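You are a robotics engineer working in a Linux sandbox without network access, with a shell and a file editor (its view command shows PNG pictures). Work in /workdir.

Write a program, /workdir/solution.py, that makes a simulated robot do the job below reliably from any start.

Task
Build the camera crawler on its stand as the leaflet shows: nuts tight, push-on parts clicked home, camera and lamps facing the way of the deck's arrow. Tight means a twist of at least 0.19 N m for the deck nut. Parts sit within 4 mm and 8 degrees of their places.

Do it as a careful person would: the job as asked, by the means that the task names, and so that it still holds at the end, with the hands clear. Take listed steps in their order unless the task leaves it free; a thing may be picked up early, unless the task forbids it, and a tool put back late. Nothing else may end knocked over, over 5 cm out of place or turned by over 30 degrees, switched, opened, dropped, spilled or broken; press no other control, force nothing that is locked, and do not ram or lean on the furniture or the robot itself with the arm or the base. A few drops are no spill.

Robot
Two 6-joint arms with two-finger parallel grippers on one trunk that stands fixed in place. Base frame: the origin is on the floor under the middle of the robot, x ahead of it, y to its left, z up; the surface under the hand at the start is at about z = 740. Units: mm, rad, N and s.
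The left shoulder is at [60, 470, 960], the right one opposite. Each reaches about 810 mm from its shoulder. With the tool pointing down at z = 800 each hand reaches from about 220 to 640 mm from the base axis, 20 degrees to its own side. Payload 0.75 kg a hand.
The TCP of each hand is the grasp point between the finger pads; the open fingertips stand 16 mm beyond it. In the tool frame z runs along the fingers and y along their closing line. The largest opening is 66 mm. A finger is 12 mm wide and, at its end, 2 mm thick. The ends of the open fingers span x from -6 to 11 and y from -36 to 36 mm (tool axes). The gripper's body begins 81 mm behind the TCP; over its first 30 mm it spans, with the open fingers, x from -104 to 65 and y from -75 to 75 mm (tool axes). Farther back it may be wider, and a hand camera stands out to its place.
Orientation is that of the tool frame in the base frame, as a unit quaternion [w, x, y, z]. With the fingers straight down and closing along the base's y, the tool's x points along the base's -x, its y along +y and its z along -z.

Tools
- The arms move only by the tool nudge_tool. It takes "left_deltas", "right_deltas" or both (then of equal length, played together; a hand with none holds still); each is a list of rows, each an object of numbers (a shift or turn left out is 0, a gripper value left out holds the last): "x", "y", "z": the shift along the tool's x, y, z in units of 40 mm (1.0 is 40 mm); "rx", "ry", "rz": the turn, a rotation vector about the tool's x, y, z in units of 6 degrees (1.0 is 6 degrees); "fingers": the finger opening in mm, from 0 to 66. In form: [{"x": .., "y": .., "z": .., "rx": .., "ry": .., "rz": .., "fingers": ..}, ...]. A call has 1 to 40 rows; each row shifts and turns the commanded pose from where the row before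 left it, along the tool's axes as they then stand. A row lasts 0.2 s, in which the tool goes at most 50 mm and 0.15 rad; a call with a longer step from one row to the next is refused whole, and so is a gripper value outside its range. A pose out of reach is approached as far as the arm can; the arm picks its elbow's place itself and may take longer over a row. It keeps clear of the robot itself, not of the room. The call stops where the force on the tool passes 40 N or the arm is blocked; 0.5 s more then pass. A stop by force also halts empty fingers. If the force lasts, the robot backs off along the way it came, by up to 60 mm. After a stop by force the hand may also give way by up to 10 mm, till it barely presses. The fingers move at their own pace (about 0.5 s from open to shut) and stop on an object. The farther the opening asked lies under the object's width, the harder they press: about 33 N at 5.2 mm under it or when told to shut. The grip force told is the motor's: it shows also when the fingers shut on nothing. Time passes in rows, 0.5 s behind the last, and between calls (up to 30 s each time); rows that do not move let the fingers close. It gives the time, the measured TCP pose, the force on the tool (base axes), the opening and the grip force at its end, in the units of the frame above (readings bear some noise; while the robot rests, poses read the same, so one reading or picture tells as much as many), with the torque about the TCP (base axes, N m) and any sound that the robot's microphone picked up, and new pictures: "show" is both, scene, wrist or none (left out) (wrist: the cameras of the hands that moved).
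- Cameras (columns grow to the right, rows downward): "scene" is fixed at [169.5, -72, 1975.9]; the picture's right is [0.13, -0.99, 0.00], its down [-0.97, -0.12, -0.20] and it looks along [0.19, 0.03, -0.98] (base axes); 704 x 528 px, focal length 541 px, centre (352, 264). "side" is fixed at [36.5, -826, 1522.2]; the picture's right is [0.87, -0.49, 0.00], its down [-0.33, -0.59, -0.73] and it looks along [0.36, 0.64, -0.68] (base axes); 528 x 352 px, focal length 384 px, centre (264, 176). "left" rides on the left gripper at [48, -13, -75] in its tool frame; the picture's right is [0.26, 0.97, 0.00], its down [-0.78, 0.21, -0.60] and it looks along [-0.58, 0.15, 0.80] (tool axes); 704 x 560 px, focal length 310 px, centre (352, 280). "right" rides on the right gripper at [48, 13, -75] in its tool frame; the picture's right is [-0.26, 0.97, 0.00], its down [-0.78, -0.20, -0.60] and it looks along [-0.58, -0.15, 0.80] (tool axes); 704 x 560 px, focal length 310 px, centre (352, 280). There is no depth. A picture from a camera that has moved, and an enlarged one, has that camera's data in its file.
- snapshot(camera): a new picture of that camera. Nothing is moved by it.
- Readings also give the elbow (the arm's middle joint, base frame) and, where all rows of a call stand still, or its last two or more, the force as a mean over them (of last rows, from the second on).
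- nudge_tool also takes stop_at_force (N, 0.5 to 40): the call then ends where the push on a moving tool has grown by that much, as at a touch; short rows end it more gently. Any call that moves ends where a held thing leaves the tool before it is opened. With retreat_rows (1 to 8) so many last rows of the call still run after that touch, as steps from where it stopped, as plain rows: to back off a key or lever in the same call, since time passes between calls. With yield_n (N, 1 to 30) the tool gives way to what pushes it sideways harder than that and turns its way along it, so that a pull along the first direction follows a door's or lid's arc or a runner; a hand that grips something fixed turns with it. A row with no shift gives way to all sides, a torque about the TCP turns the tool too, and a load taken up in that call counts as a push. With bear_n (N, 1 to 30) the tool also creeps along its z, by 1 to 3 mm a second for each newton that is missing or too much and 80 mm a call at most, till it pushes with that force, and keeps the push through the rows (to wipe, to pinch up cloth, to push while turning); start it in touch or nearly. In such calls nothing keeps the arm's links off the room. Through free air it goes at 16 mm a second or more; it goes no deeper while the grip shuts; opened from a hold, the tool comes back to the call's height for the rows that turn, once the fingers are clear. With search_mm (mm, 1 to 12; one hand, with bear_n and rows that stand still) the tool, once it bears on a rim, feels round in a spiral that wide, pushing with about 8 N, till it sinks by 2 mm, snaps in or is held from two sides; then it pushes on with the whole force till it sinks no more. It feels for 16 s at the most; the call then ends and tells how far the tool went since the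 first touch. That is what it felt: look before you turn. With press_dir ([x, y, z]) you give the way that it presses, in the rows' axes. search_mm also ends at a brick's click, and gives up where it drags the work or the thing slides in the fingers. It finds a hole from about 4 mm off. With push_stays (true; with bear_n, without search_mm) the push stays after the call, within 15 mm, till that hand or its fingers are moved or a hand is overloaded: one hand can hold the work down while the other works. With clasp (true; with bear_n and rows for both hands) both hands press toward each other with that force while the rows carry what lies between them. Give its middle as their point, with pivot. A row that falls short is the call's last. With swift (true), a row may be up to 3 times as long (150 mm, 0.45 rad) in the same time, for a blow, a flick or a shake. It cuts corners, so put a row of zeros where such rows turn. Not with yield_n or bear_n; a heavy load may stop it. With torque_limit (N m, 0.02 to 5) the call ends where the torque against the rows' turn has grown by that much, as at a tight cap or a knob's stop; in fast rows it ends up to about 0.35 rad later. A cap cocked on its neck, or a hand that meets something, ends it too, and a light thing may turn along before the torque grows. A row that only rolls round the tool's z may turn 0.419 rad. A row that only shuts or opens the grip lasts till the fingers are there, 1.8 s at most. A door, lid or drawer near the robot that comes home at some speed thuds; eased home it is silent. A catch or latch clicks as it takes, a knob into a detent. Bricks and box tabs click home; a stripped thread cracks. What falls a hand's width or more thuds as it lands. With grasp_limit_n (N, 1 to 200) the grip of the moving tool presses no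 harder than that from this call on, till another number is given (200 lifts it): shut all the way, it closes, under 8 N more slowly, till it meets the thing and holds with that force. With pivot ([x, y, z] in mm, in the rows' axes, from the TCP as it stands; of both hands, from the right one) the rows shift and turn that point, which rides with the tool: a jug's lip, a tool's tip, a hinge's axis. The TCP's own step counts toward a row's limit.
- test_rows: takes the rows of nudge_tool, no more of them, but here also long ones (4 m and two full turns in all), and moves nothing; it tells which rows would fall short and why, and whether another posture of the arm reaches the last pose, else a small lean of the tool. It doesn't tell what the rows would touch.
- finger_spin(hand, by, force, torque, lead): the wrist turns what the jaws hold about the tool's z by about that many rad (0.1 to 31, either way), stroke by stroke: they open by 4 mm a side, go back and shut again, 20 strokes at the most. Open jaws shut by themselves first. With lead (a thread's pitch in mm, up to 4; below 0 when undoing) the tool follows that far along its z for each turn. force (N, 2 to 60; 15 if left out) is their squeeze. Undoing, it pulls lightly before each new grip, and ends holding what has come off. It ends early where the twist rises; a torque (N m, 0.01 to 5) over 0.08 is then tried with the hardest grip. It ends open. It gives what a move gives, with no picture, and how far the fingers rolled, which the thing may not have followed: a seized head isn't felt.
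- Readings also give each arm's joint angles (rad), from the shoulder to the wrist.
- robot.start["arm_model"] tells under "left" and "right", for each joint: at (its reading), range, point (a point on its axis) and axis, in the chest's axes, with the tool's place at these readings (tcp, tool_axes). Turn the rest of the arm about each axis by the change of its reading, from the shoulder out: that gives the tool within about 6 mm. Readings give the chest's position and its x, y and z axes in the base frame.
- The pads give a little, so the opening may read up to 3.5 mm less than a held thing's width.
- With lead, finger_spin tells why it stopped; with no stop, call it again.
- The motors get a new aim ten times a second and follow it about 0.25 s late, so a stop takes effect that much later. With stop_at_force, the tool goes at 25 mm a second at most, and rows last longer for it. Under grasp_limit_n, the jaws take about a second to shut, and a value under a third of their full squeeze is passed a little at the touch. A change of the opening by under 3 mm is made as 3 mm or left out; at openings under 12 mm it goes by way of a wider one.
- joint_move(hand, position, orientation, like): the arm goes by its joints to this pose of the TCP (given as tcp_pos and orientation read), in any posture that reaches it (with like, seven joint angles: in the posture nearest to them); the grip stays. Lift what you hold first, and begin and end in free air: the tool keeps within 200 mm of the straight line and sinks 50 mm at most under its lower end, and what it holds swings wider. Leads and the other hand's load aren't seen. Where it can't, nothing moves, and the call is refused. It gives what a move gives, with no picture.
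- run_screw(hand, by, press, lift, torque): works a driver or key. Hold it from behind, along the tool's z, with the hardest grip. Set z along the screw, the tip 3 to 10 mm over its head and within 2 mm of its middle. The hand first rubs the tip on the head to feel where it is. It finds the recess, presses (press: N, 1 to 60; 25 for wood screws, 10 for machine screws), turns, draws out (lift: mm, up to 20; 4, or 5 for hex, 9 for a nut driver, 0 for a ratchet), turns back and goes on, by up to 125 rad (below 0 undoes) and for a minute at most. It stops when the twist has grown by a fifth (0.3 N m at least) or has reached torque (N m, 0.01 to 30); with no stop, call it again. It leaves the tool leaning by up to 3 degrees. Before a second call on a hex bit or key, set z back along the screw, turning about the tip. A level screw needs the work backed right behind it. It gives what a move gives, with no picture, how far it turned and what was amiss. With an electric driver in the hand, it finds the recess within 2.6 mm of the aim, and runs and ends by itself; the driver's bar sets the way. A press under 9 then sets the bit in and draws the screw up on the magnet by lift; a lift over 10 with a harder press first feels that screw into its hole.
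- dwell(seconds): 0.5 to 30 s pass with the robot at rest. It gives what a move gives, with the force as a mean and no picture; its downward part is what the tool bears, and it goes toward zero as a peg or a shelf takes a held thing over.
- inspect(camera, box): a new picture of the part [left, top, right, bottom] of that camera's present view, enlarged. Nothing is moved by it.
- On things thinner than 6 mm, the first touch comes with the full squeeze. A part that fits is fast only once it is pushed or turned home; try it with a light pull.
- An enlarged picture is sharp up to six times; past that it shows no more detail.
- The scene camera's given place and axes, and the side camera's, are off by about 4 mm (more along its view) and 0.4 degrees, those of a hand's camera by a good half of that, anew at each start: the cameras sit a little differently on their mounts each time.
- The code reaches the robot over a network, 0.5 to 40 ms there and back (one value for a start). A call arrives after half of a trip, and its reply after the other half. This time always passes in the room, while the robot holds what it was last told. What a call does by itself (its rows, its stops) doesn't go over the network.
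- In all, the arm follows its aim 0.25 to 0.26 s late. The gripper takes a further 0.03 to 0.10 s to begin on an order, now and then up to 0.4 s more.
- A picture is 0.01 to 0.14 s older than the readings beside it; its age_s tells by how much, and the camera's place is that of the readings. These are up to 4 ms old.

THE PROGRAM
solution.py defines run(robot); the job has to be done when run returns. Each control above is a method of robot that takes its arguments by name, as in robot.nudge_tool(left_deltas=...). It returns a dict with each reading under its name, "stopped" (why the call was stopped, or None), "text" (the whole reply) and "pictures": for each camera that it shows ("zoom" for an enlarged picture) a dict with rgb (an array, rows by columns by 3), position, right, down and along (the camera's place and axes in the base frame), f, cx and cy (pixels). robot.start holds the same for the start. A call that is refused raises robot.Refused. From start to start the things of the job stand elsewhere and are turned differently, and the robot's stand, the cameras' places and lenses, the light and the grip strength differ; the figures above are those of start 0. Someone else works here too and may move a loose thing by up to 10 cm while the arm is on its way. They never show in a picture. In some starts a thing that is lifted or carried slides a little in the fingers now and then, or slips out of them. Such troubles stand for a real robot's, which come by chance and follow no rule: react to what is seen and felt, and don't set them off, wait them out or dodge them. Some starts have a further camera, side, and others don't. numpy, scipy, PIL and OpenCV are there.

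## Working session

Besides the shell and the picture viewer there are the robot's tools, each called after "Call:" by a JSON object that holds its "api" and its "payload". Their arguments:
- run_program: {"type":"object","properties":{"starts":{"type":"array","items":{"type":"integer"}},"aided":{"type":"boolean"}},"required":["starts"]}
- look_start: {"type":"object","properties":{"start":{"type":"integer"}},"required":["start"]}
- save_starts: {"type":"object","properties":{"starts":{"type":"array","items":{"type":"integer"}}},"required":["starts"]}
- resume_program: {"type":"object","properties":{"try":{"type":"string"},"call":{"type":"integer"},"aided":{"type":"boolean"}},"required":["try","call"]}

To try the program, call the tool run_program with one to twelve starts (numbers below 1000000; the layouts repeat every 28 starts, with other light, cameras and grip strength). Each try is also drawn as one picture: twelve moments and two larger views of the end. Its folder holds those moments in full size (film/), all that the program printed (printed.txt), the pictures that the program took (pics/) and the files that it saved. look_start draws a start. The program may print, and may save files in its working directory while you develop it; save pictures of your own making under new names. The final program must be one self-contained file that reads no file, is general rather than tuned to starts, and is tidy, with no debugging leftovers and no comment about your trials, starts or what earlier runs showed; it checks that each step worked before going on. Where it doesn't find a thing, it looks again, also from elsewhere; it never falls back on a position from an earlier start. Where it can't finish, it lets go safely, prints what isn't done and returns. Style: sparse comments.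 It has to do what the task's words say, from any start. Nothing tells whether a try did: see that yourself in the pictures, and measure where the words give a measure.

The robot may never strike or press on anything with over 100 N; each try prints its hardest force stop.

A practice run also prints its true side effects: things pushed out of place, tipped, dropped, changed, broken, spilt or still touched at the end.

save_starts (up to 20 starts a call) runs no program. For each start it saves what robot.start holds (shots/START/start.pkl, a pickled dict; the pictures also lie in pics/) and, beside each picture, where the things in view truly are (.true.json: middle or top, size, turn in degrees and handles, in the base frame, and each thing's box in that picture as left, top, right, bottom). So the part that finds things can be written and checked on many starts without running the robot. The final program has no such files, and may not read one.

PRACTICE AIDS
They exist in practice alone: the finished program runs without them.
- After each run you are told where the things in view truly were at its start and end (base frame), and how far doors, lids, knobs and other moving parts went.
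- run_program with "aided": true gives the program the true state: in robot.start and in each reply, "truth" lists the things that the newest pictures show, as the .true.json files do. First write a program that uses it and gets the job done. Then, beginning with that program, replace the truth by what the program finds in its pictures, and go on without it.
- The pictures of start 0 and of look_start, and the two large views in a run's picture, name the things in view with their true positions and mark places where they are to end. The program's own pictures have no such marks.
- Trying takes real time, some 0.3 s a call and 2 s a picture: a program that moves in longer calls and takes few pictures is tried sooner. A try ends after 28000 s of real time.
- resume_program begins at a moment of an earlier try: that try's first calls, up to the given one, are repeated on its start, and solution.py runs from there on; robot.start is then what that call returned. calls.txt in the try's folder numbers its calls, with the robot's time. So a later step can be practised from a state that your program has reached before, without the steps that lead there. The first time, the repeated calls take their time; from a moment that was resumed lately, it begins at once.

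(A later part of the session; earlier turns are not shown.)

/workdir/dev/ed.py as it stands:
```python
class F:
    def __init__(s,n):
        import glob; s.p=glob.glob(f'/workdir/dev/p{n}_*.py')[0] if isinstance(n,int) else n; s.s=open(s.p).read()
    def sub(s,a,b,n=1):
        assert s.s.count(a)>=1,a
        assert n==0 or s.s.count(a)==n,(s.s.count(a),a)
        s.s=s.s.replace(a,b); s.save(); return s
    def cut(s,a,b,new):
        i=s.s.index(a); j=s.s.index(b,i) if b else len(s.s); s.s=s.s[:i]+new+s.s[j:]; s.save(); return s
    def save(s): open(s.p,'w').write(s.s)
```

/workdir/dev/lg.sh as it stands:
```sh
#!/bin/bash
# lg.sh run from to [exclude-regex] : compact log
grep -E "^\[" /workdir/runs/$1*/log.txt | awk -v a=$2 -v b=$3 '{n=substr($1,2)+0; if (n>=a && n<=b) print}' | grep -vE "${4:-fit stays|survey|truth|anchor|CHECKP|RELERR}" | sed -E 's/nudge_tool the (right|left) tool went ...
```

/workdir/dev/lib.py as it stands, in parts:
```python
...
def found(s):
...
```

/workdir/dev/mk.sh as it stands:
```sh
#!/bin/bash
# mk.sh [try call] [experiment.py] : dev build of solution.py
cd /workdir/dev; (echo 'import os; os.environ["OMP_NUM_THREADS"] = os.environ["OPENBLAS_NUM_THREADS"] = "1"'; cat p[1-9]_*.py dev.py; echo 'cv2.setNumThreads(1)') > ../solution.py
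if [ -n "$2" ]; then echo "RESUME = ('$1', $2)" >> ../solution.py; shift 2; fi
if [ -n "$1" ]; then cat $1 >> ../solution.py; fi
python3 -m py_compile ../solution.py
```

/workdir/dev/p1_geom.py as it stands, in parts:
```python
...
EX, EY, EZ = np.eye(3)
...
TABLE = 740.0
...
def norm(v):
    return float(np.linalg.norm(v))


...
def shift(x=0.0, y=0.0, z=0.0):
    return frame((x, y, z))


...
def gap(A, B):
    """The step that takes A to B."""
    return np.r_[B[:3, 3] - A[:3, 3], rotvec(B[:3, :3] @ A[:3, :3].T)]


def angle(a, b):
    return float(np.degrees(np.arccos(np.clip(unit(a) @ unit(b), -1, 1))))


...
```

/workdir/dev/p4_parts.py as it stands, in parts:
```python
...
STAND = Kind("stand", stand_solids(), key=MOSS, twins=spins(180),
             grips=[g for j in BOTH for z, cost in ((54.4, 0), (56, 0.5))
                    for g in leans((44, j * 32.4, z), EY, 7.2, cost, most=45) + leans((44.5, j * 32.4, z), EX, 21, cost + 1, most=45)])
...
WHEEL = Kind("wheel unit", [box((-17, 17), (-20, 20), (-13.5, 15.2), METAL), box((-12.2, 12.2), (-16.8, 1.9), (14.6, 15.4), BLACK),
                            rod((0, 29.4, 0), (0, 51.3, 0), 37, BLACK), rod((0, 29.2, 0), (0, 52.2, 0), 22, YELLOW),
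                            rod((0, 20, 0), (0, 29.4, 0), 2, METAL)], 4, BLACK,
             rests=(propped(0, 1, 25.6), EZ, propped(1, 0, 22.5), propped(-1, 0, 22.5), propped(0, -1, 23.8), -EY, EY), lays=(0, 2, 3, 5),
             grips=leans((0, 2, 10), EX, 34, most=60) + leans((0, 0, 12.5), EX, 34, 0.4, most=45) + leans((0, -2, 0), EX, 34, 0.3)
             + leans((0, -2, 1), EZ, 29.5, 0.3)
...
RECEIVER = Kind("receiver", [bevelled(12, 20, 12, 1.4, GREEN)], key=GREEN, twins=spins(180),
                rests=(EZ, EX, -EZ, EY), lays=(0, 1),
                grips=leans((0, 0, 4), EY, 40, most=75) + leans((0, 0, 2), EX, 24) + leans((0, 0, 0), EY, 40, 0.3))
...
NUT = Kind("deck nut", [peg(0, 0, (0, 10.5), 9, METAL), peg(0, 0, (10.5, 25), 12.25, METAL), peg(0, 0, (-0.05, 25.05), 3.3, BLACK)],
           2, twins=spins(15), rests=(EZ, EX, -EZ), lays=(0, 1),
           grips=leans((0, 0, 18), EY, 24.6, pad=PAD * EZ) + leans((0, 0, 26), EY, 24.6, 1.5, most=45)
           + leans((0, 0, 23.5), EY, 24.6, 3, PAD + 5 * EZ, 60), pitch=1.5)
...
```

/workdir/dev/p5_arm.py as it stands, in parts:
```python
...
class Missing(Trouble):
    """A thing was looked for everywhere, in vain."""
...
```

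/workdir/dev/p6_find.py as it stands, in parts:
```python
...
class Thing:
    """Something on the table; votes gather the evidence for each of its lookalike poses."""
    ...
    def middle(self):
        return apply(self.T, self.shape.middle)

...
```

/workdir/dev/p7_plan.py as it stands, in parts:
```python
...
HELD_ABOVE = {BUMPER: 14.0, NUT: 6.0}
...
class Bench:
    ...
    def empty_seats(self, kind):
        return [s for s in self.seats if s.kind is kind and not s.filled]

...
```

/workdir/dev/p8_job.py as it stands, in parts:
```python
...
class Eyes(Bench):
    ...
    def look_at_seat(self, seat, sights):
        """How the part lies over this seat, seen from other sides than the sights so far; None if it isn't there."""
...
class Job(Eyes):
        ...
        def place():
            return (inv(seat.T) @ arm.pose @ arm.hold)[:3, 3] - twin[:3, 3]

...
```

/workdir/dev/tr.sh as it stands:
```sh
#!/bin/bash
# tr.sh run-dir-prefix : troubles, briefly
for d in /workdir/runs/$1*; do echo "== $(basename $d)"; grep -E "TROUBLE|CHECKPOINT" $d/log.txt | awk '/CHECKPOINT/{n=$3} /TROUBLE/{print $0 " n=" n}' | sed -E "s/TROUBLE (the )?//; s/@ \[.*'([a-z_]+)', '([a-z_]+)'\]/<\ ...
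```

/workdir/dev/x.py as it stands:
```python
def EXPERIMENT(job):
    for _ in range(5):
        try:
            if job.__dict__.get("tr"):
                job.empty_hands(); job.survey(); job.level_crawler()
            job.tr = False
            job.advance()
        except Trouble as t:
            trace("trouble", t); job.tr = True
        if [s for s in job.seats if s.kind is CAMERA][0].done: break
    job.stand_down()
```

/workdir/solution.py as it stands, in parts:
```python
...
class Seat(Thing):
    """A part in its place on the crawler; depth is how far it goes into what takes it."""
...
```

```bash
cd /workdir/dev; grep -E "^\[(114[0-9]|115[0-9]|116[0-9])\]" ../runs/055*/log.txt | cut -c1-250 | grep -E "receiver|survey" ; grep -n "class Thing" -A42 p6_find.py | cut -d- -f2-; sed -n 208,246p p8_job.py
```

```text
[1145] fit stays receiver 0.34 128 [ 0.5 -0.4 -0.3 -0.8 -0.1 -0.6] at [536.1 364.2 849.2] [0. 0. 0. 0.]
[1145] survey [('leaf', [771.0, 338.0, 878.0]), ('part', [495.0, 5.0, 755.0]), ('boar', [492.0, 617.0, 749.0]), ('stan', [454.0, 345.0, 768.0]), ('lamp', [525.0, -196.0, 752.0]), ('lamp', [311.0, -61.0, 758.0]), ('mast', [432.0, 184.0, 760.0]), ('rol
[1157] survey [('leaf', [771.0, 338.0, 878.0]), ('part', [495.0, 5.0, 755.0]), ('boar', [492.0, 617.0, 749.0]), ('stan', [454.0, 345.0, 768.0]), ('lamp', [525.0, -196.0, 752.0]), ('lamp', [311.0, -61.0, 758.0]), ('mast', [432.0, 184.0, 760.0]), ('rol
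[1164] survey [('leaf', [771.0, 338.0, 878.0]), ('part', [495.0, 5.0, 755.0]), ('boar', [492.0, 617.0, 749.0]), ('stan', [454.0, 345.0, 768.0]), ('lamp', [525.0, -196.0, 752.0]), ('lamp', [311.0, -61.0, 758.0]), ('mast', [432.0, 184.0, 760.0]), ('rol
179:class Thing:
    """Something on the table; votes gather the evidence for each of its lookalike poses."""

    on_stand = None

    def __init__(self, kind, T):
        self.kind, self.shape, self.T, self.relief = kind, kind.shape, T, None
        self.votes = np.zeros(len(lookalikes(kind, T)))

    @property
    def middle(self):
        return apply(self.T, self.shape.middle)

    @property
    def sure(self):
        return self.votes[0] > self.votes[1:].max(initial=-9) + 0.75

    def vote(self, view, others=(), terrain=None):
        """Weigh the lookalike poses by the view and take the likeliest; given the terrain, the thing lies on it."""
        def laid(T):
            return fit_lying(view, self.kind, settled(self.kind, T, terrain, view.T[:3, 3]), terrain, others, 4)

        poses = lookalikes(self.kind, self.T)
        if len(poses) > 1:
            evidence = np.zeros(len(poses))
            if terrain and self.kind is LAMP:
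                poses, scores, _, _ = zip(*map(laid, poses))
                evidence = 5 * (np.array(scores) - max(scores))
            evidence += [marked(view, self.kind, T, others) for T in poses]
            self.votes += min(1.0, 0.4 / view.grain(self.middle)) * evidence
            best = int(self.votes.argmax())
            self.T, self.votes = poses[best], np.roll(self.votes, -best)
            if terrain and best:
                self.T = laid(self.T).T


Find = namedtuple("Find", "merit T")


class Finder:
    """Finds things in a white-balanced view, given those that are known already and points where there are none."""

    def __init__(self, view, known, ghosts=()):
    def picture(self, arm, thing, mm):
        if arm.load:
            arm.load.T = arm.pose @ arm.hold
        return arm.picture((apply(thing.T, thing.shape.corners.reshape(-1, 1, 3)) + CUBE * mm).reshape(-1, 3))

    def look(self, arm, thing, mm=12):
        """Measure a loose thing with the hand's camera; tells whether it is there."""
        view = self.picture(arm, thing, mm + 4)
        others, terrain = self.around(view, thing), self.terrain_under(thing)
        poses = [thing.T] + [thing.T @ shift(z=25) @ turn(EX, 180)] * (thing.kind is NUT)
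        found = max((fit_lying(view, thing.kind, T, terrain, others, mm) for T in poses), key=lambda f: f.score)
        if thing.kind is BAR and found.score < 0.62 and thing.T[2, 2] > 0.7:
            view, upright = self.picture(arm, thing, 60), levelled(thing.T, thing.T[2, 3] - TABLE)
            leaning = max((seek(view, thing.shape, upright @ turn(EX, a), spread((4, 4, 2), 5), self.around(view, thing), 6)
                           for a in range(-42, 43, 6)), key=lambda f: f.score)
            found = max(found, leaning, key=lambda f: f.score * min(f.count, 130))
        trace("fit", "look", view, thing, found)  #D
        if found.score < {STAND: 0.22, NUT: 0.43}.get(thing.kind, 0.3) or found.count < 15:
            return False
        thing.T = found.T
        thing.vote(view, others, terrain)
        return True

    def make_sure(self, arm, thing):
        """Look from other sides until it is plain where the thing's label or lens is."""
        for _ in range(2):
            if thing.sure:
                break
            poses, costs = viewpoints(arm, Terrain(self.things()), thing.middle, (170, 230, 300))
            if not len(poses):
                break
            sights = unit((poses @ arm.mount)[:, :3, 3] - thing.middle)
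            rivals = np.array(lookalikes(thing.kind, thing.T))[np.argsort(-thing.votes)[:2]]
            facing = np.minimum(sights @ (rivals[:, :3, :3] @ MARKS[thing.kind].normal).T, 0.55).max(1)
            if facing.max() < 0.2:
                break
            self.travel(arm, poses[np.argmax(facing - 0.03 * costs)], WIDEST)
            self.look(arm, thing, 6)
```

```bash
cd /workdir/dev; python3 - <<'E'
from ed import F
f=F(8)
f.sub('''        return found.score > {NUT: 0.5, STAND: 0.3}.get(thing.kind, 0.35) and norm(gap(found.T, thing.T) * (1, 1, 1, 40, 40, 40)) < 6
''','''        perched = thing.on_stand is None and thing.middle[2] > TABLE + 70
        least = {NUT: 0.5, STAND: 0.3}.get(thing.kind, 0.35) - 0.08 * perched
        return found.score > least and norm(gap(found.T, thing.T) * (1, 1, 1, 40, 40, 40)) < 6
''')
f.sub('''            if off is None or norm(off[:2, 3]) > 7 or attempt == 3 or seat.kind is WHEEL and angle(off[:3, 2], EZ) > 13:
                break
''','''            if off is None or attempt == 3 or seat.astray(off):
                break
''')
f.sub('''            home = off is not None and -5 < off[2, 3] < (6 if down else 2.5) and angle(off[:3, 2], EZ) < 4.5 and norm(off[:2, 3]) < 3.5
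''','''            home = off is not None and seat.holds(off, 6 if down else 2.5)
''')
f.sub('''        if not pairs:
            raise Missing(f"a {kind.name} can't be found")
''','''        if not pairs:
            return self.look_on_seats(kind)
''')
f.sub('''    def fit_next(self, kind):''','''    def look_on_seats(self, kind):
        for seat in self.empty_seats(kind):
            if (off := self.look_at_seat(seat, [])) is not None:
                return self.loose.append(Thing(kind, seat.T @ off))
        raise Missing(f"a {kind.name} can't be found")

    def fit_next(self, kind):''')
g=F(7)
g.sub('''        return self.T @ shift(z=HELD_ABOVE.get(self.kind, 0))
''','''        return self.T @ shift(z=HELD_ABOVE.get(self.kind, 0))

    def holds(self, off, highest):
        """Whether a part with this pose over the seat is in its place."""
        return -5 < off[2, 3] < highest and angle(off[:3, 2], EZ) < 4.5 and norm(off[:2, 3]) < 3.5

    def astray(self, off):
        """Whether a part with this pose over the seat lies too far off for a push to bring it home."""
        most_tilt, highest = {WHEEL: (13, np.inf), RECEIVER: (8, 4.5)}.get(self.kind, (np.inf, np.inf))
        return norm(off[:2, 3]) > 7 or angle(off[:3, 2], EZ) > most_tilt or off[2, 3] > highest
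''')
E
grep -n "def pairs" -A22 p7_plan.py | cut -d- -f2-; sed -i 's/range(5)/range(10)/' x.py; ./mk.sh 053_start2027 1020 x.py
```

```text
516:    def pairs(self, kind, things):
        """Which loose part of that kind goes on which empty seat, and its route; the easiest first."""
        parts, seats = [t for t in self.parts if t.kind is kind], self.empty_seats(kind)
        table = self.routes(parts, seats, things)
        chosen = zip(*linear_sum_assignment(np.reshape([cost_of(r) for row in table for r in row], (len(parts), len(seats)))))
        return sorted(((parts[i], seats[j], table[i][j]) for i, j in chosen), key=lambda pair: cost_of(pair[2]))

    def way_aside(self, part, seats, away_from=None):
        """The route by which the part can be laid ready for one of the seats, clear of the crawler and of the stand's way."""
        now = self.things(part)
        later = now + [Thing(STAND, T) for T in self.stand_way()] + [self.station] + [s for s in self.seats if s.step <= seats[0].step]
        start, places = self.ways_to_take(part, now), self.places(part.kind, later, away_from)
        route = best_route(start, self.goal(seats), places, self.places(part.kind, now), range(1, 6))
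        if route is None and self.in_the_way(part, 0):
            route = best_route(start, places)
        return route

    def blockers(self, part):
        """The few loose parts that keep the hands from a good grip on this one."""
        def cost(without):
            return self.ways_to_take(part, self.things(*without)).least()

        near = [t for t in self.parts if t is not part and norm(t.middle - part.middle) < 330]
```

Call:
{"api": "resume_program", "payload": {"try": "053_start2027", "call": 1020}}

```text
start 2027: the program ran to its end; ended at 2206 s after 173 calls; force stops 0; side effects: none; picture: runs/056_start2027/film.png
truly, at the start (base frame, mm): work stand middle [560.0, 325.0, 768.0], turned -21.0 degrees; crawler chassis middle [491.0, 774.0, 778.0], turned -56.0 degrees; drive wheel unit middle [529.0, 99.0, 787.0], turned -90.0 degrees; drive wheel unit middle [529.0, 11.0, 787.0], turned -90.0 degrees; drive wheel unit middle [619.0, 99.0, 787.0], turned -90.0 degrees; drive wheel unit middle [619.0, 11.0, 787.0], turned -90.0 degrees; battery pack middle [411.0, 499.0, 762.0], turned -113.0 degrees; crawler bumper middle [380.0, -214.0, 750.0], turned -72.0 degrees; crawler bumper middle [362.0, -120.0, 759.0], turned -63.0 degrees; crawler deck middle [558.0, 548.0, 769.0], turned 0.0 degrees; roll bar middle [517.0, -63.0, 799.0], turned 0.0 degrees; roll bar middle [517.0, -109.0, 799.0], turned 0.0 degrees; radio receiver middle [353.0, 306.0, 752.0], turned -39.0 degrees; mast camera middle [432.0, 185.0, 760.0], turned -113.0 degrees; deck nut middle [611.0, 200.0, 752.0], turned -17.0 degrees; deck nut middle [332.0, 80.0, 761.0], turned -27.0 degrees
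truly, at the end (base frame, mm): work stand middle [455.0, 345.0, 768.0], turned 13.0 degrees; crawler chassis middle [454.0, 345.0, 816.0], turned -167.0 degrees; drive wheel unit middle [369.0, 368.0, 810.0], turned -168.0 degrees; drive wheel unit middle [540.0, 322.0, 810.0], turned 13.0 degrees; drive wheel unit middle [521.0, 402.0, 810.0], turned -167.0 degrees; drive wheel unit middle [387.0, 288.0, 810.0], turned 13.0 degrees; crawler bumper middle [564.0, 370.0, 806.0], turned -167.0 degrees; crawler bumper middle [344.0, 320.0, 806.0], turned 13.0 degrees; crawler deck middle [455.0, 345.0, 841.0], turned -168.0 degrees; roll bar middle [517.0, -63.0, 799.0], turned 0.0 degrees; roll bar middle [517.0, -109.0, 799.0], turned 0.0 degrees; radio receiver middle [536.0, 363.0, 846.0], turned 12.0 degrees; mast camera middle [451.0, 344.0, 875.0], turned -168.0 degrees; deck nut middle [503.0, 356.0, 846.0], turned -128.0 degrees; deck nut middle [405.0, 334.0, 846.0], turned -6.0 degrees; head lamp middle [523.0, -196.0, 752.0], turned -25.0 degrees
rss 356 done 13 calls 1193 real 218 cpu 59 filled 13
```

```bash
cd /workdir/dev; ./lg.sh 056_start2027 1036 1400 "fit stays|survey|truth|anchor|CHECKP|RELERR|heldfar|fit held|fit base|agreement" 170
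```

```text
[1039] tilted deck 0.52 302 [0.1 -0.1 -0.3 -0.1 -0. 0.1] at [464.4 348.8 834.1] 
[1039] ridden [-11.6 -1.5 4.4 0. -5.3 -2.3]
[1045] pinch 29.80 30.60 [0.1 -0.2 -0.1 -0.1 -0. -0.2]
[1054] seated deck 0.52 599 [-0. -0. -0. 0. -0.1 -0.]
[1057] seated bumper 0.47 150 [0.5 -1.7 0.2 -0.4 0.4 0.7]
[1057] seated bumper 0.47 150 [0.6 -1.7 0.1 -0.1 0.4 0.9]
[1060] seated bumper 0.50 152 [0.5 -1.4 0.7 0.3 0.3 1.3]
[1063] seated bumper 0.64 148 [1.3 1. 1.1 -0.9 0.4 1.5]
[1066] seated receiver 0.59 124 [-1.2 0.4 4. -0.3 19.8 0.8]
[1069] seated deck 0.45 587 [-0.1 -0.1 -0. 0.1 0. 0.]
[1069] seated deck 0.45 587 [-0.1 -0.1 -0. 0.1 0. 0.]
[1072] seated deck 0.45 603 [-0.2 0. 0.3 -0. 0. -0.1]
[1072] seated deck 0.46 603 [-0.2 0. 0.4 -0. 0. -0.]
[1072] TROUBLE the receiver is not home 
[1087] seated deck 0.47 588 [0. 0.1 0. 0.1 0. -0.]
[1087] seated deck 0.47 588 [0. 0.1 0. 0.1 0. -0.]
[1090] seated deck 0.42 586 [-0.3 0.1 0.1 -0.1 -0. 0.]
[1090] seated deck 0.42 586 [-0.3 0.1 0.2 -0.1 -0. 0.]
[1092] look receiver 0.58 117 [-1.2 0. -0.1 -1.5 9. 0.6] at [534.6 363.7 849.6] [0. 0. 0. 0.]
[1094] look receiver 0.73 115 [-0.4 0.3 1.9 0.6 2.7 -0.1] at [534.2 364. 851.5] [1. 0.6 0. 0.]
[1096] look receiver 0.87 103 [1.1 0. -1.7 0. -11. -0.7] at [535.3 364. 849.7] [2. 0.6 0. 0.]
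[1098] look receiver 0.62 115 [0.7 -0.1 -0.1 0.4 -2.3 -0.1] at [536. 363.9 849.7] [3. 0.6 0. 0.]
[1104] pinch 38.80 40 [0.7 0.8 0.8 0.2 -0.3 0.]
[1120] hover receiver [0.5 -0.5 8.5 -0.2 0.4 0.1] w38.80
[1121] down receiver [2.5 -0.5 7.2 -0.1 -0.6 -0.1] w38.80
[1122] TEXT : [-5.3, 1.2, -5.8] | heard: snap | : SANK
[1122] felt receiver [-0.9 0.3 1.3 -0.5 -2.5 0.2] w38.80
[1123] seen receiver [-1.1 0.2 1.4 -2.3 5.1 -0.1] w38.80
[1130] look mast camera 0.79 172 [-0.7 0.6 -0.2 -0. -0.1 0.1] at [470.6 173. 759.8] 
[1138] pinch 59.20 60 [0.6 -0.6 -0.3 -0.1 -0.2 0.1]
[1153] look mast camera 0.69 149 [0.2 -1.8 -0.7 0. -0. 0.3] at [554.2 533.2 768.3] 
[1160] pinch 59.20 60 [-0.9 0.3 0.3 -0. 0.4 -0.4]
[1173] hover mast camera [0.1 -0.1 21.6 0.3 0.1 0.1] w59.20
[1174] down mast camera [0.2 -0.4 14.9 -0.2 -0.2 -0.2] w59.20
[1175] down mast camera [0.3 0.3 8.7 0.1 0.2 -0.1] w59.20
[1176] down mast camera [0.5 -0.1 4.9 0.1 0.2 0.3] w59.20
[1177] down mast camera [0.8 -0.1 0.9 -0.2 -0.1 -0.1] w59.20
[1178] seen mast camera [1.2 -0.2 0.8 -0.4 -0.3 -0.1] w59.20
[1179] push 5 5.51 [-1. 0.7 5.] 59.20
[1180] push 9 5.30 [4.1 -2.4 14.7] 59.20
[1181] push 13 5.20 [-1. 0.7 16.9] 59.20
[1182] push 17 5.01 [-1.4 0.1 19.8] 59.20
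[1183] TEXT nudge_tool heard: snap
[1183] push 21 4.12 [-1.1 0.9 24.1] 59.20
```

```bash
cd /workdir/dev
./mk.sh; grep -c RESUME ../solution.py; tail -3 ../solution.py
```

```text
10
    import resource
    print("rss", resource.getrusage(0).ru_maxrss // 1024, "done", sum(s.done for s in JOB.seats), "calls", R.n, f"real {time.time() - T0:.0f} cpu {time.process_time():.0f}", "filled", sum(s.filled for s in JOB.seats))
cv2.setNumThreads(1)
```

Call:
{"api": "run_program", "payload": {"starts": [2029,2030,2031,2032,2033,2035,2036]}}

```text
start 2029: the program ran to its end; ended at 2489 s after 1369 calls; force stops 0; side effects: none; picture: runs/057_start2029/film.png
truly, at the start (base frame, mm): work stand middle [489.0, 58.0, 768.0], turned -135.0 degrees; crawler chassis middle [429.0, 461.0, 779.0], turned 1.0 degrees; drive wheel unit middle [322.0, -38.0, 768.0], turned -117.0 degrees; drive wheel unit middle [479.0, -239.0, 787.0], turned -90.0 degrees; drive wheel unit middle [569.0, -151.0, 787.0], turned -90.0 degrees; drive wheel unit middle [569.0, -239.0, 787.0], turned -90.0 degrees; battery pack middle [357.0, 321.0, 762.0], turned -89.0 degrees; crawler bumper middle [507.0, -448.0, 750.0], turned -18.0 degrees; crawler bumper middle [286.0, -379.0, 759.0], turned -7.0 degrees; crawler deck middle [494.0, 324.0, 769.0], turned 1.0 degrees; roll bar middle [467.0, -313.0, 799.0], turned 0.0 degrees; roll bar middle [467.0, -359.0, 799.0], turned 0.0 degrees; radio receiver middle [610.0, 197.0, 752.0], turned 28.0 degrees; mast camera middle [653.0, -348.0, 760.0], turned 33.0 degrees; deck nut middle [352.0, -416.0, 752.0], turned 175.0 degrees; deck nut middle [619.0, -78.0, 752.0], turned -24.0 degrees
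truly, at the end (base frame, mm): work stand middle [360.0, -44.0, 768.0], turned 174.0 degrees; crawler chassis middle [361.0, -44.0, 816.0], turned 174.0 degrees; drive wheel unit middle [288.0, 5.0, 810.0], turned 174.0 degrees; drive wheel unit middle [442.0, -11.0, 810.0], turned 174.0 degrees; drive wheel unit middle [278.0, -77.0, 810.0], turned -6.0 degrees; drive wheel unit middle [434.0, -93.0, 810.0], turned -6.0 degrees; battery pack middle [360.0, -44.0, 813.0], turned 174.0 degrees; crawler bumper middle [249.0, -32.0, 806.0], turned -6.0 degrees; crawler bumper middle [473.0, -56.0, 806.0], turned 174.0 degrees; crawler deck middle [362.0, -44.0, 841.0], turned 174.0 degrees; roll bar middle [366.0, -5.0, 883.0], turned -6.0 degrees; roll bar middle [358.0, -84.0, 883.0], turned -6.0 degrees; radio receiver middle [444.0, -53.0, 846.0], turned -6.0 degrees; mast camera middle [358.0, -44.0, 875.0], turned 174.0 degrees; deck nut middle [311.0, -38.0, 846.0], turned -168.0 degrees; deck nut middle [410.0, -49.0, 846.0], turned -5.0 degrees
rss 444 done 19 calls 1369 real 2257 cpu 326 filled 19

start 2030: the program ran to its end; ended at 2796 s after 1545 calls; force stops 0; side effects: none; picture: runs/057_start2030/film.png
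truly, at the start (base frame, mm): work stand middle [577.0, 256.0, 768.0], turned 166.0 degrees; crawler chassis middle [448.0, 617.0, 779.0], turned 165.0 degrees; drive wheel unit middle [620.0, -277.0, 768.0], turned -1.0 degrees; drive wheel unit middle [529.0, -89.0, 787.0], turned -90.0 degrees; drive wheel unit middle [512.0, 95.0, 768.0], turned -140.0 degrees; drive wheel unit middle [690.0, -201.0, 768.0], turned -179.0 degrees; battery pack middle [413.0, 487.0, 762.0], turned -87.0 degrees; crawler bumper middle [376.0, 63.0, 750.0], turned 81.0 degrees; crawler bumper middle [532.0, -324.0, 750.0], turned -14.0 degrees; crawler deck middle [557.0, 462.0, 769.0], turned 0.0 degrees; roll bar middle [517.0, -163.0, 799.0], turned 0.0 degrees; roll bar middle [517.0, -209.0, 799.0], turned 0.0 degrees; radio receiver middle [534.0, 363.0, 752.0], turned 32.0 degrees; mast camera middle [621.0, 125.0, 760.0], turned 37.0 degrees; deck nut middle [478.0, -279.0, 752.0], turned -132.0 degrees; deck nut middle [302.0, -146.0, 752.0], turned 164.0 degrees
truly, at the end (base frame, mm): work stand middle [432.0, 268.0, 768.0], turned 138.0 degrees; crawler chassis middle [432.0, 269.0, 816.0], turned 138.0 degrees; drive wheel unit middle [517.0, 247.0, 810.0], turned 138.0 degrees; drive wheel unit middle [402.0, 352.0, 810.0], turned 138.0 degrees; drive wheel unit middle [347.0, 291.0, 810.0], turned -42.0 degrees; drive wheel unit middle [463.0, 187.0, 810.0], turned -42.0 degrees; battery pack middle [432.0, 269.0, 813.0], turned -42.0 degrees; crawler bumper middle [516.0, 194.0, 806.0], turned 138.0 degrees; crawler bumper middle [349.0, 345.0, 806.0], turned -42.0 degrees; crawler deck middle [433.0, 269.0, 841.0], turned -42.0 degrees; roll bar middle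 [460.0, 298.0, 883.0], turned -43.0 degrees; roll bar middle [406.0, 240.0, 883.0], turned -42.0 degrees; radio receiver middle [372.0, 325.0, 846.0], turned -42.0 degrees; mast camera middle [436.0, 266.0, 875.0], turned -43.0 degrees; deck nut middle [395.0, 302.0, 846.0], turned -134.0 degrees; deck nut middle [470.0, 235.0, 846.0], turned 137.0 degrees
rss 462 done 19 calls 1545 real 2584 cpu 417 filled 19

start 2031: the program ran to its end; ended at 3024 s after 1666 calls; force stops 0; side effects: none; picture: runs/057_start2031/film.png
truly, at the start (base frame, mm): work stand middle [579.0, 46.0, 768.0], turned -24.0 degrees; crawler chassis middle [558.0, 471.0, 778.0], turned 77.0 degrees; drive wheel unit middle [563.0, -465.0, 769.0], turned 176.0 degrees; drive wheel unit middle [529.0, -289.0, 787.0], turned -90.0 degrees; drive wheel unit middle [716.0, -235.0, 768.0], turned 19.0 degrees; drive wheel unit middle [567.0, -126.0, 768.0], turned 90.0 degrees; battery pack middle [421.0, 210.0, 762.0], turned -105.0 degrees; crawler bumper middle [349.0, -380.0, 759.0], turned -47.0 degrees; crawler bumper middle [317.0, -216.0, 756.0], turned -13.0 degrees; crawler deck middle [561.0, 255.0, 769.0], turned 0.0 degrees; roll bar middle [517.0, -363.0, 799.0], turned 0.0 degrees; roll bar middle [517.0, -409.0, 799.0], turned 0.0 degrees; radio receiver middle [337.0, 5.0, 752.0], turned 55.0 degrees; mast camera middle [454.0, -134.0, 761.0], turned -92.0 degrees; deck nut middle [423.0, 63.0, 752.0], turned 100.0 degrees; deck nut middle [410.0, 7.0, 752.0], turned 148.0 degrees
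truly, at the end (base frame, mm): work stand middle [389.0, 25.0, 768.0], turned 68.0 degrees; crawler chassis middle [390.0, 25.0, 816.0], turned -112.0 degrees; drive wheel unit middle [381.0, 112.0, 810.0], turned -112.0 degrees; drive wheel unit middle [398.0, -62.0, 810.0], turned 68.0 degrees; drive wheel unit middle [457.0, 82.0, 810.0], turned 68.0 degrees; drive wheel unit middle [322.0, -32.0, 810.0], turned -112.0 degrees; battery pack middle [390.0, 25.0, 813.0], turned -112.0 degrees; crawler bumper middle [347.0, -80.0, 806.0], turned -112.0 degrees; crawler bumper middle [432.0, 130.0, 806.0], turned 68.0 degrees; crawler deck middle [390.0, 24.0, 841.0], turned 68.0 degrees; roll bar middle [427.0, 9.0, 883.0], turned 68.0 degrees; roll bar middle [353.0, 39.0, 883.0], turned 68.0 degrees; radio receiver middle [359.0, -53.0, 846.0], turned 68.0 degrees; mast camera middle [391.0, 28.0, 875.0], turned 68.0 degrees; deck nut middle [371.0, -21.0, 846.0], turned 124.0 degrees; deck nut middle [409.0, 71.0, 846.0], turned -154.0 degrees
rss 440 done 19 calls 1666 real 2635 cpu 415 filled 19

start 2032: the program ran to its end; ended at 3275 s after 1723 calls; force stops 0; side effects: none; picture: runs/057_start2032/film.png
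truly, at the start (base frame, mm): work stand middle [579.0, -14.0, 768.0], turned 36.0 degrees; crawler chassis middle [454.0, 435.0, 779.0], turned 174.0 degrees; drive wheel unit middle [697.0, -402.0, 768.0], turned -163.0 degrees; drive wheel unit middle [514.0, -288.0, 787.0], turned -89.0 degrees; drive wheel unit middle [636.0, -257.0, 787.0], turned 88.0 degrees; drive wheel unit middle [571.0, -487.0, 768.0], turned 10.0 degrees; battery pack middle [417.0, 277.0, 762.0], turned -87.0 degrees; crawler bumper middle [353.0, -376.0, 759.0], turned 6.0 degrees; crawler bumper middle [419.0, -438.0, 758.0], turned -25.0 degrees; crawler deck middle [564.0, 227.0, 764.0], turned -133.0 degrees; roll bar middle [504.0, -362.0, 799.0], turned 1.0 degrees; roll bar middle [505.0, -408.0, 799.0], turned 1.0 degrees; radio receiver middle [412.0, 183.0, 752.0], turned -96.0 degrees; mast camera middle [581.0, -159.0, 760.0], turned -178.0 degrees; deck nut middle [412.0, -26.0, 752.0], turned 119.0 degrees; deck nut middle [317.0, -294.0, 761.0], turned 121.0 degrees
truly, at the end (base frame, mm): work stand middle [416.0, -75.0, 768.0], turned -9.0 degrees; crawler chassis middle [416.0, -75.0, 816.0], turned -9.0 degrees; drive wheel unit middle [345.0, -22.0, 810.0], turned 172.0 degrees; drive wheel unit middle [333.0, -103.0, 810.0], turned -9.0 degrees; drive wheel unit middle [500.0, -47.0, 810.0], turned 171.0 degrees; drive wheel unit middle [487.0, -127.0, 810.0], turned -8.0 degrees; battery pack middle [416.0, -75.0, 813.0], turned 171.0 degrees; crawler bumper middle [528.0, -92.0, 806.0], turned 171.0 degrees; crawler bumper middle [304.0, -57.0, 806.0], turned -9.0 degrees; crawler deck middle [417.0, -76.0, 841.0], turned -9.0 degrees; roll bar middle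 [504.0, -363.0, 799.0], turned 2.0 degrees; roll bar middle [420.0, -122.0, 858.0], turned -15.0 degrees; radio receiver middle [335.0, -63.0, 846.0], turned -9.0 degrees; mast camera middle [421.0, -76.0, 875.0], turned -9.0 degrees; deck nut middle [367.0, -67.0, 846.0], turned 114.0 degrees; deck nut middle [465.0, -82.0, 846.0], turned 100.0 degrees
ution.py", line 2483, in take
    route, pick, opening = self.approach(thing, plan)
                           ~~~~~~~~~~~~~^^^^^^^^^^^^^
  File "solution.py", line 2421, in approach
    raise Trouble(f"the {thing.kind.name} is not where it was")
<run_path>.Trouble: the roll bar is not where it was

rss 451 done 17 calls 1723 real 2971 cpu 554 filled 17

start 2033: the program ran to its end; ended at 887 s after 471 calls; force stops 0; side effects: none; picture: runs/057_start2033/film.png
truly, at the start (base frame, mm): work stand middle [531.0, 130.0, 768.0], turned 78.0 degrees; crawler chassis middle [387.0, 582.0, 778.0], turned 155.0 degrees; drive wheel unit middle [516.0, -32.0, 770.0], turned 65.0 degrees; drive wheel unit middle [479.0, -189.0, 787.0], turned -90.0 degrees; drive wheel unit middle [653.0, -332.0, 768.0], turned 88.0 degrees; drive wheel unit middle [305.0, -42.0, 772.0], turned 160.0 degrees; battery pack middle [370.0, 362.0, 762.0], turned -90.0 degrees; crawler bumper middle [356.0, -426.0, 750.0], turned 106.0 degrees; crawler bumper middle [333.0, -311.0, 759.0], turned -90.0 degrees; crawler deck middle [512.0, 322.0, 769.0], turned 14.0 degrees; roll bar middle [467.0, -263.0, 799.0], turned 0.0 degrees; roll bar middle [467.0, -309.0, 799.0], turned 0.0 degrees; radio receiver middle [296.0, 258.0, 752.0], turned -121.0 degrees; mast camera middle [339.0, -241.0, 769.0], turned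 -92.0 degrees; deck nut middle [411.0, 14.0, 752.0], turned -120.0 degrees; deck nut middle [433.0, -78.0, 761.0], turned -102.0 degrees
truly, at the end (base frame, mm): work stand middle [365.0, 25.0, 768.0], turned -11.0 degrees; crawler chassis middle [365.0, 25.0, 816.0], turned 170.0 degrees; drive wheel unit middle [575.0, 120.0, 768.0], turned 30.0 degrees; drive wheel unit middle [489.0, -36.0, 771.0], turned -77.0 degrees; drive wheel unit middle [653.0, -332.0, 768.0], turned 88.0 degrees; drive wheel unit middle [504.0, 432.0, 777.0], turned -90.0 degrees; battery pack middle [370.0, 362.0, 762.0], turned -90.0 degrees; crawler bumper middle [356.0, -426.0, 750.0], turned 106.0 degrees; crawler bumper middle [334.0, -310.0, 759.0], turned -90.0 degrees; crawler deck middle [512.0, 322.0, 769.0], turned 14.0 degrees; roll bar middle [467.0, -262.0, 799.0], turned 0.0 degrees; roll bar middle [467.0, -308.0, 799.0], turned 0.0 degrees; radio receiver middle [296.0, 258.0, 752.0], turned -121.0 degrees; mast camera middle [339.0, -240.0, 769.0], turned -92.0 degrees; deck nut middle [563.0, 479.0, 761.0], turned -64.0 degrees; deck nut middle [314.0, -154.0, 761.0], turned 154.0 degrees
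ion.py", line 2483, in take
    route, pick, opening = self.approach(thing, plan)
                           ~~~~~~~~~~~~~^^^^^^^^^^^^^
  File "solution.py", line 2421, in approach
    raise Trouble(f"the {thing.kind.name} is not where it was")
<run_path>.Trouble: the wheel unit is not where it was

rss 451 done 1 calls 471 real 1214 cpu 271 filled 1

start 2035: the program ran to its end; ended at 3044 s after 1728 calls; force stops 0; side effects: none; picture: runs/057_start2035/film.png
truly, at the start (base frame, mm): work stand middle [502.0, 31.0, 768.0], turned 72.0 degrees; crawler chassis middle [444.0, 555.0, 779.0], turned -145.0 degrees; drive wheel unit middle [504.0, -149.0, 787.0], turned -90.0 degrees; drive wheel unit middle [503.0, -237.0, 787.0], turned -90.0 degrees; drive wheel unit middle [594.0, -149.0, 787.0], turned -90.0 degrees; drive wheel unit middle [630.0, -283.0, 775.0], turned 86.0 degrees; battery pack middle [442.0, 360.0, 762.0], turned -89.0 degrees; crawler bumper middle [627.0, -498.0, 750.0], turned 83.0 degrees; crawler bumper middle [333.0, -205.0, 759.0], turned 40.0 degrees; crawler deck middle [541.0, 300.0, 764.0], turned 81.0 degrees; roll bar middle [491.0, -311.0, 799.0], turned 0.0 degrees; roll bar middle [491.0, -357.0, 799.0], turned 0.0 degrees; radio receiver middle [360.0, 318.0, 761.0], turned -173.0 degrees; mast camera middle [619.0, -411.0, 763.0], turned -113.0 degrees; deck nut middle [363.0, -448.0, 752.0], turned -8.0 degrees; deck nut middle [326.0, -40.0, 752.0], turned -126.0 degrees
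truly, at the end (base frame, mm): work stand middle [387.0, 65.0, 768.0], turned 113.0 degrees; crawler chassis middle [387.0, 65.0, 816.0], turned 114.0 degrees; drive wheel unit middle [381.0, -22.0, 810.0], turned -66.0 degrees; drive wheel unit middle [456.0, 10.0, 810.0], turned 114.0 degrees; drive wheel unit middle [318.0, 120.0, 810.0], turned -66.0 degrees; drive wheel unit middle [393.0, 153.0, 810.0], turned 114.0 degrees; battery pack middle [387.0, 65.0, 813.0], turned -66.0 degrees; crawler bumper middle [433.0, -38.0, 806.0], turned 113.0 degrees; crawler bumper middle [342.0, 169.0, 806.0], turned -67.0 degrees; crawler deck middle [387.0, 65.0, 841.0], turned 114.0 degrees; roll bar middle [351.0, 49.0, 883.0], turned -66.0 degrees; roll bar middle [424.0, 81.0, 883.0], turned 113.0 degrees; radio receiver middle [420.0, -11.0, 846.0], turned -66.0 degrees; mast camera middle [385.0, 68.0, 875.0], turned 114.0 degrees; deck nut middle [407.0, 19.0, 846.0], turned -129.0 degrees; deck nut middle [367.0, 111.0, 846.0], turned -160.0 degrees
rss 486 done 19 calls 1728 real 2683 cpu 359 filled 19

start 2036: the program ran to its end; ended at 4335 s after 2264 calls; force stops 1, the hardest at 40 N; side effects: none; picture: runs/057_start2036/film.png
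truly, at the start (base frame, mm): work stand middle [511.0, -26.0, 768.0], turned 179.0 degrees; crawler chassis middle [441.0, 458.0, 779.0], turned 77.0 degrees; drive wheel unit middle [505.0, -125.0, 771.0], turned 12.0 degrees; drive wheel unit middle [529.0, -289.0, 787.0], turned -90.0 degrees; drive wheel unit middle [619.0, -201.0, 787.0], turned -90.0 degrees; drive wheel unit middle [634.0, -318.0, 787.0], turned 45.0 degrees; battery pack middle [408.0, 257.0, 762.0], turned -93.0 degrees; crawler bumper middle [383.0, -359.0, 759.0], turned -90.0 degrees; crawler bumper middle [458.0, -501.0, 750.0], turned -128.0 degrees; crawler deck middle [545.0, 250.0, 769.0], turned -3.0 degrees; roll bar middle [517.0, -363.0, 799.0], turned 0.0 degrees; roll bar middle [517.0, -409.0, 799.0], turned 0.0 degrees; radio receiver middle [321.0, 289.0, 761.0], turned 21.0 degrees; mast camera middle [673.0, -447.0, 760.0], turned 5.0 degrees; deck nut middle [299.0, -404.0, 752.0], turned 10.0 degrees; deck nut middle [351.0, -80.0, 752.0], turned -53.0 degrees
truly, at the end (base frame, mm): work stand middle [417.0, -66.0, 768.0], turned 155.0 degrees; crawler chassis middle [418.0, -66.0, 816.0], turned -25.0 degrees; drive wheel unit middle [330.0, -71.0, 810.0], turned -25.0 degrees; drive wheel unit middle [365.0, 4.0, 810.0], turned 155.0 degrees; drive wheel unit middle [471.0, -136.0, 810.0], turned -25.0 degrees; drive wheel unit middle [506.0, -62.0, 810.0], turned 155.0 degrees; battery pack middle [417.0, -65.0, 813.0], turned -25.0 degrees; crawler bumper middle [316.0, -18.0, 806.0], turned -25.0 degrees; crawler bumper middle [520.0, -113.0, 806.0], turned 155.0 degrees; crawler deck middle [418.0, -67.0, 841.0], turned -25.0 degrees; roll bar middle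 [517.0, -363.0, 799.0], turned 0.0 degrees; roll bar middle [517.0, -409.0, 799.0], turned 0.0 degrees; radio receiver middle [343.0, -32.0, 846.0], turned 155.0 degrees; mast camera middle [421.0, -68.0, 875.0], turned -25.0 degrees; deck nut middle [372.0, -45.0, 846.0], turned -27.0 degrees; deck nut middle [463.0, -87.0, 846.0], turned -70.0 degrees
"solution.py", line 2483, in take
    route, pick, opening = self.approach(thing, plan)
                           ~~~~~~~~~~~~~^^^^^^^^^^^^^
  File "solution.py", line 2421, in approach
    raise Trouble(f"the {thing.kind.name} is not where it was")
<run_path>.Trouble: the lamp is not where it was

rss 465 done 14 calls 2264 real 3981 cpu 883 filled 14
```

```bash
cd /workdir/dev; ./tr.sh 057
```

```text
== 057_start2029

== 057_start2030
[174] left arm was stopped: the held thing left the tool <follow.send>  n=1;[980] crawler is not where it was <finish.look_at_seat>  n=12;[1095] crawler does not lie level on the stand @ ['level_crawler']  n=12;
== 057_start2031
[474] stand was lost from view <place_stand.drag>  n=0;[635] crawler is not where it was <insert.aim_at>  n=1;
== 057_start2032
[757] deck nut is not where it was <take.approach>  n=9;[1564] roll bar is not home <advance.finish>  n=18;[1581] roll bar is not where it was <take.approach>  n=18;[1601] roll bar is not where it was <take.approach>  n=18;[1624] roll bar is not where it was <take.approach>  n=17;[1641] roll bar is not where it was <take.approach>  n=17;[1658] roll bar is not where it was <take.approach>  n=17;[1675] roll bar is not where it was <take.approach>  n=17;[1701] roll bar is not where it was <take.approach>  n=17;[1718] roll bar is not where it was <take.approach>  n=17;
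== 057_start2033
[308] wheel unit is not where it was <take.approach>  n=1;[327] wheel unit is not where it was <take.approach>  n=1;[347] wheel unit is not where it was <take.approach>  n=1;[367] wheel unit is not where it was <take.approach>  n=1;[387] wheel unit is not where it was <take.approach>  n=1;[407] wheel unit is not where it was <take.approach>  n=1;[426] wheel unit is not where it was <take.approach>  n=1;[446] wheel unit is not where it was <take.approach>  n=1;[466] wheel unit is not where it was <take.approach>  n=1;
== 057_start2035
[337] crawler is not where it was <insert.aim_at>  n=1;[965] deck nut is not held as it was meant to be <aim_at.check_hold>  n=10;[1012] deck nut has swung in the fingers <insert.aim_at>  n=10;[1244] right arm was stopped: the held thing left the tool <follow.send>  n=12;
== 057_start2036
[175] lamp is not where it was <take.approach>  n=0;[284] left arm was stopped: the held thing left the tool <follow.send>  n=0;[1445] right arm was stopped: the force on the tool passed its limit at 40 N (the readings are from after the ;[1626] lamp is not home <advance.finish>  n=14;[1667] lamp has swung in the fingers <insert.aim_at>  n=14;[1798] lamp is not home <advance.finish>  n=14;[1833] lamp is not where it was <take.approach>  n=14;[1937] lamp is not where it was <take.approach>  n=14;[1978] lamp is not where it was <take.approach>  n=14;[2019] lamp is not where it was <take.approach>  n=14;[2066] lamp is not where it was <take.approach>  n=14;[2089] lamp is not where it was <take.approach>  n=14;[2130] lamp is not where it was <take.approach>  n=14;[2171] lamp is not where it was <take.approach>  n=14;[2218] lamp is not where it was <take.approach>  n=14;[2259] lamp is not where it was <take.approach>  n=14;
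```

```bash
cd /workdir/dev; ./lg.sh 057_start2033 255 372 "anchor|CHECKP|RELERR|heldfar|fit stays" 330 | grep -v "survey" | cut -c1-200; grep -E "survey" ../runs/057_start2033/log.txt | tail -3 | cut -c1-900
```

```text
[257] pinch 22.40 24.60 [-0. -0.1 0.6 -0.1 -0. 0.1]
[260] held deck nut 0.73 62 [-0.5 -0.4 0.2 0.1 -0.2 0.3] at [430.1 -78. 801.3] 
[262] held deck nut 0.74 63 [-0.2 -0.1 0.2 0.1 -0. 0.1] at [313.1 -155.8 781.2] 
[272] look chassis 0.76 634 [-0.2 -0. 0.5 0. 0.3 0.] at [384.6 579.1 747.4] 
[281] pinch 55.60 56 [0.3 0.5 -0.3 0.2 -0. 0.1]
[284] held chassis 0.81 478 [-0.5 -0.2 0.2 0.1 -0.3 -0.] at [384.5 579.7 801.1] 
[286] held chassis 0.80 478 [0.2 -0. -0.1 0.1 -0. 0.] at [412.6 133.3 866.] 
[287] base stand 0.44 234 [0.8 1. -0.3 -0.1 0.1 0.3] at [363. 24.4 739.7] 
[292] held chassis 0.76 477 [-0. 0. 0. -0.1 0. -0.] at [362.8 24.4 800.7] 
[293] base stand 0.28 43 [-0.1 0.6 -0.1 0.1 -0. -0.3] at [362.9 25. 739.9] 
[293] hover chassis [0.1 -0.2 14.9 -0.3 0.5 0.1] w55.60
[294] down chassis [0.9 0.3 8. -0.7 -0.1 -0.2] w55.60
[295] down chassis [0.4 -0.3 5.9 -1.1 -0.2 -0.] w55.60
[296] down chassis [-0.1 0.6 2.2 -1.2 -0.3 0.] w55.60
[297] down chassis [-0. 0.7 1.1 -1.3 -0.3 0.] w55.60
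[298] held chassis 0.78 476 [0. -0. -0. 0. 0.1 0.] at [362.7 25. 787.] 
[298] seen chassis [-0.1 0.7 1.1 -1.3 -0.2 0.] w55.60
[304] base stand 0.47 210 [0.1 0. -0.2 -0.2 0. -0.3] at [363.1 24.4 739.8] 
[305] seated chassis 0.82 772 [0.1 -0.7 0.1 -0.2 -0. 0.3]
[307] TEXT nudge_tool heard: thud
[308] look wheel 0.15 191 [-3.7 -1.9 0. 0. 0.1 -0.6] at [488.7 -191. 786.] [0.5 -0.4 0. 0.]
[308] TROUBLE the wheel is not where it was 
[324] base stand 0.45 172 [0.6 -1.4 -0.1 -0.1 0.1 0.4] at [363.7 23. 739.9] 
[325] seated chassis 0.79 746 [1.4 -1.7 -0.2 0.1 0.1 0.1]
[327] look wheel 0.22 146 [-9.4 1.7 -3.8 2. -2.2 -11.7] at [460.3 -28.5 819.2] [0. -0.4 0. 0.]
[327] TROUBLE the wheel is not where it was 
[343] base stand 0.49 179 [-0.7 2. -0.4 -0.2 0.1 -0.4] at [363.1 25.1 739.6] 
[344] seated chassis 0.80 750 [0.6 -0.2 -0.2 -0.2 0. 0.4]
[347] look wheel 0.16 205 [-5.1 -3.5 -6.2 2.1 -0. -6.2] at [464.4 -32.7 822.6] [0. -0.4 0. 0.]
[347] TROUBLE the wheel is not where it was 
[363] base stand 0.50 186 [-0.1 0.1 -0.4 -0.2 0.1 -0.] at [363. 25.2 739.6] 
[364] seated chassis 0.79 747 [0.5 -0.1 -0.2 -0.2 0.1 0.4]
[367] look wheel 0.15 202 [-6.3 2.8 8.7 5.1 -5.9 2.6] at [463.3 -26.8 835.5] [0. -0.4 0. 0.]
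[367] TROUBLE the wheel is not where it was 
[421] survey [('leaf', [722.0, 134.0, 869.0]), ('part', [442.0, -196.0, 756.0]), ('boar', [442.0, 429.0, 749.0]), ('stan', [363.0, 25.0, 768.0]), ('deck', [509.0, 322.0, 769.0]), ('batt', [366.0, 362.0, 763.0]), ('rece', [293.0, 258.0, 752.0]), ('bump', [353.0, -428.0, 750.0]), ('bump', [330.0, -312.0, 759.0]), ('whee', [502.0, 432.0, 777.0]), ('whee', [650.0, -333.0, 768.0]), ('whee', [574.0, 120.0, 768.0]), ('lamp', [657.0, -125.0, 752.0]), ('lamp', [502.0, -408.0, 752.0]), ('mast', [336.0, -242.0, 769.0]), ('roll', [464.0, -310.0, 798.0]), ('roll', [464.0, -264.0, 798.0]), ('ante', [380.0, -138.0, 793.0]), ('ante', [380.0, -88.0, 793.0]), ('deck', [562.0, 480.0, 762.0]), ('deck', [310.0, -156.0, 762.0]), ('whee', [484.0, -25.0, 831.0])]
[440] survey [('leaf', [722.0, 134.0, 869.0]), ('part', [442.0, -196.0, 756.0]), ('boar', [442.0, 429.0, 749.0]), ('stan', [363.0, 25.0, 768.0]), ('deck', [509.0, 322.0, 769.0]), ('batt', [366.0, 362.0, 763.0]), ('rece', [293.0, 258.0, 752.0]), ('bump', [353.0, -428.0, 750.0]), ('bump', [330.0, -312.0, 759.0]), ('whee', [502.0, 432.0, 777.0]), ('whee', [650.0, -333.0, 768.0]), ('whee', [574.0, 120.0, 768.0]), ('lamp', [657.0, -125.0, 752.0]), ('lamp', [502.0, -408.0, 752.0]), ('mast', [336.0, -242.0, 769.0]), ('roll', [464.0, -310.0, 798.0]), ('roll', [464.0, -264.0, 798.0]), ('ante', [380.0, -138.0, 793.0]), ('ante', [380.0, -88.0, 793.0]), ('deck', [562.0, 480.0, 762.0]), ('deck', [310.0, -156.0, 762.0]), ('whee', [484.0, -25.0, 831.0])]
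[460] survey [('leaf', [722.0, 134.0, 869.0]), ('part', [442.0, -196.0, 756.0]), ('boar', [442.0, 429.0, 749.0]), ('stan', [363.0, 25.0, 768.0]), ('deck', [509.0, 322.0, 769.0]), ('batt', [366.0, 362.0, 763.0]), ('rece', [293.0, 258.0, 752.0]), ('bump', [353.0, -428.0, 750.0]), ('bump', [330.0, -312.0, 759.0]), ('whee', [502.0, 432.0, 777.0]), ('whee', [650.0, -333.0, 768.0]), ('whee', [574.0, 120.0, 768.0]), ('lamp', [657.0, -125.0, 752.0]), ('lamp', [502.0, -408.0, 752.0]), ('mast', [336.0, -242.0, 769.0]), ('roll', [464.0, -310.0, 798.0]), ('roll', [464.0, -264.0, 798.0]), ('ante', [380.0, -138.0, 793.0]), ('ante', [380.0, -88.0, 793.0]), ('deck', [562.0, 480.0, 762.0]), ('deck', [310.0, -156.0, 762.0]), ('whee', [484.0, -25.0, 831.0])]
```

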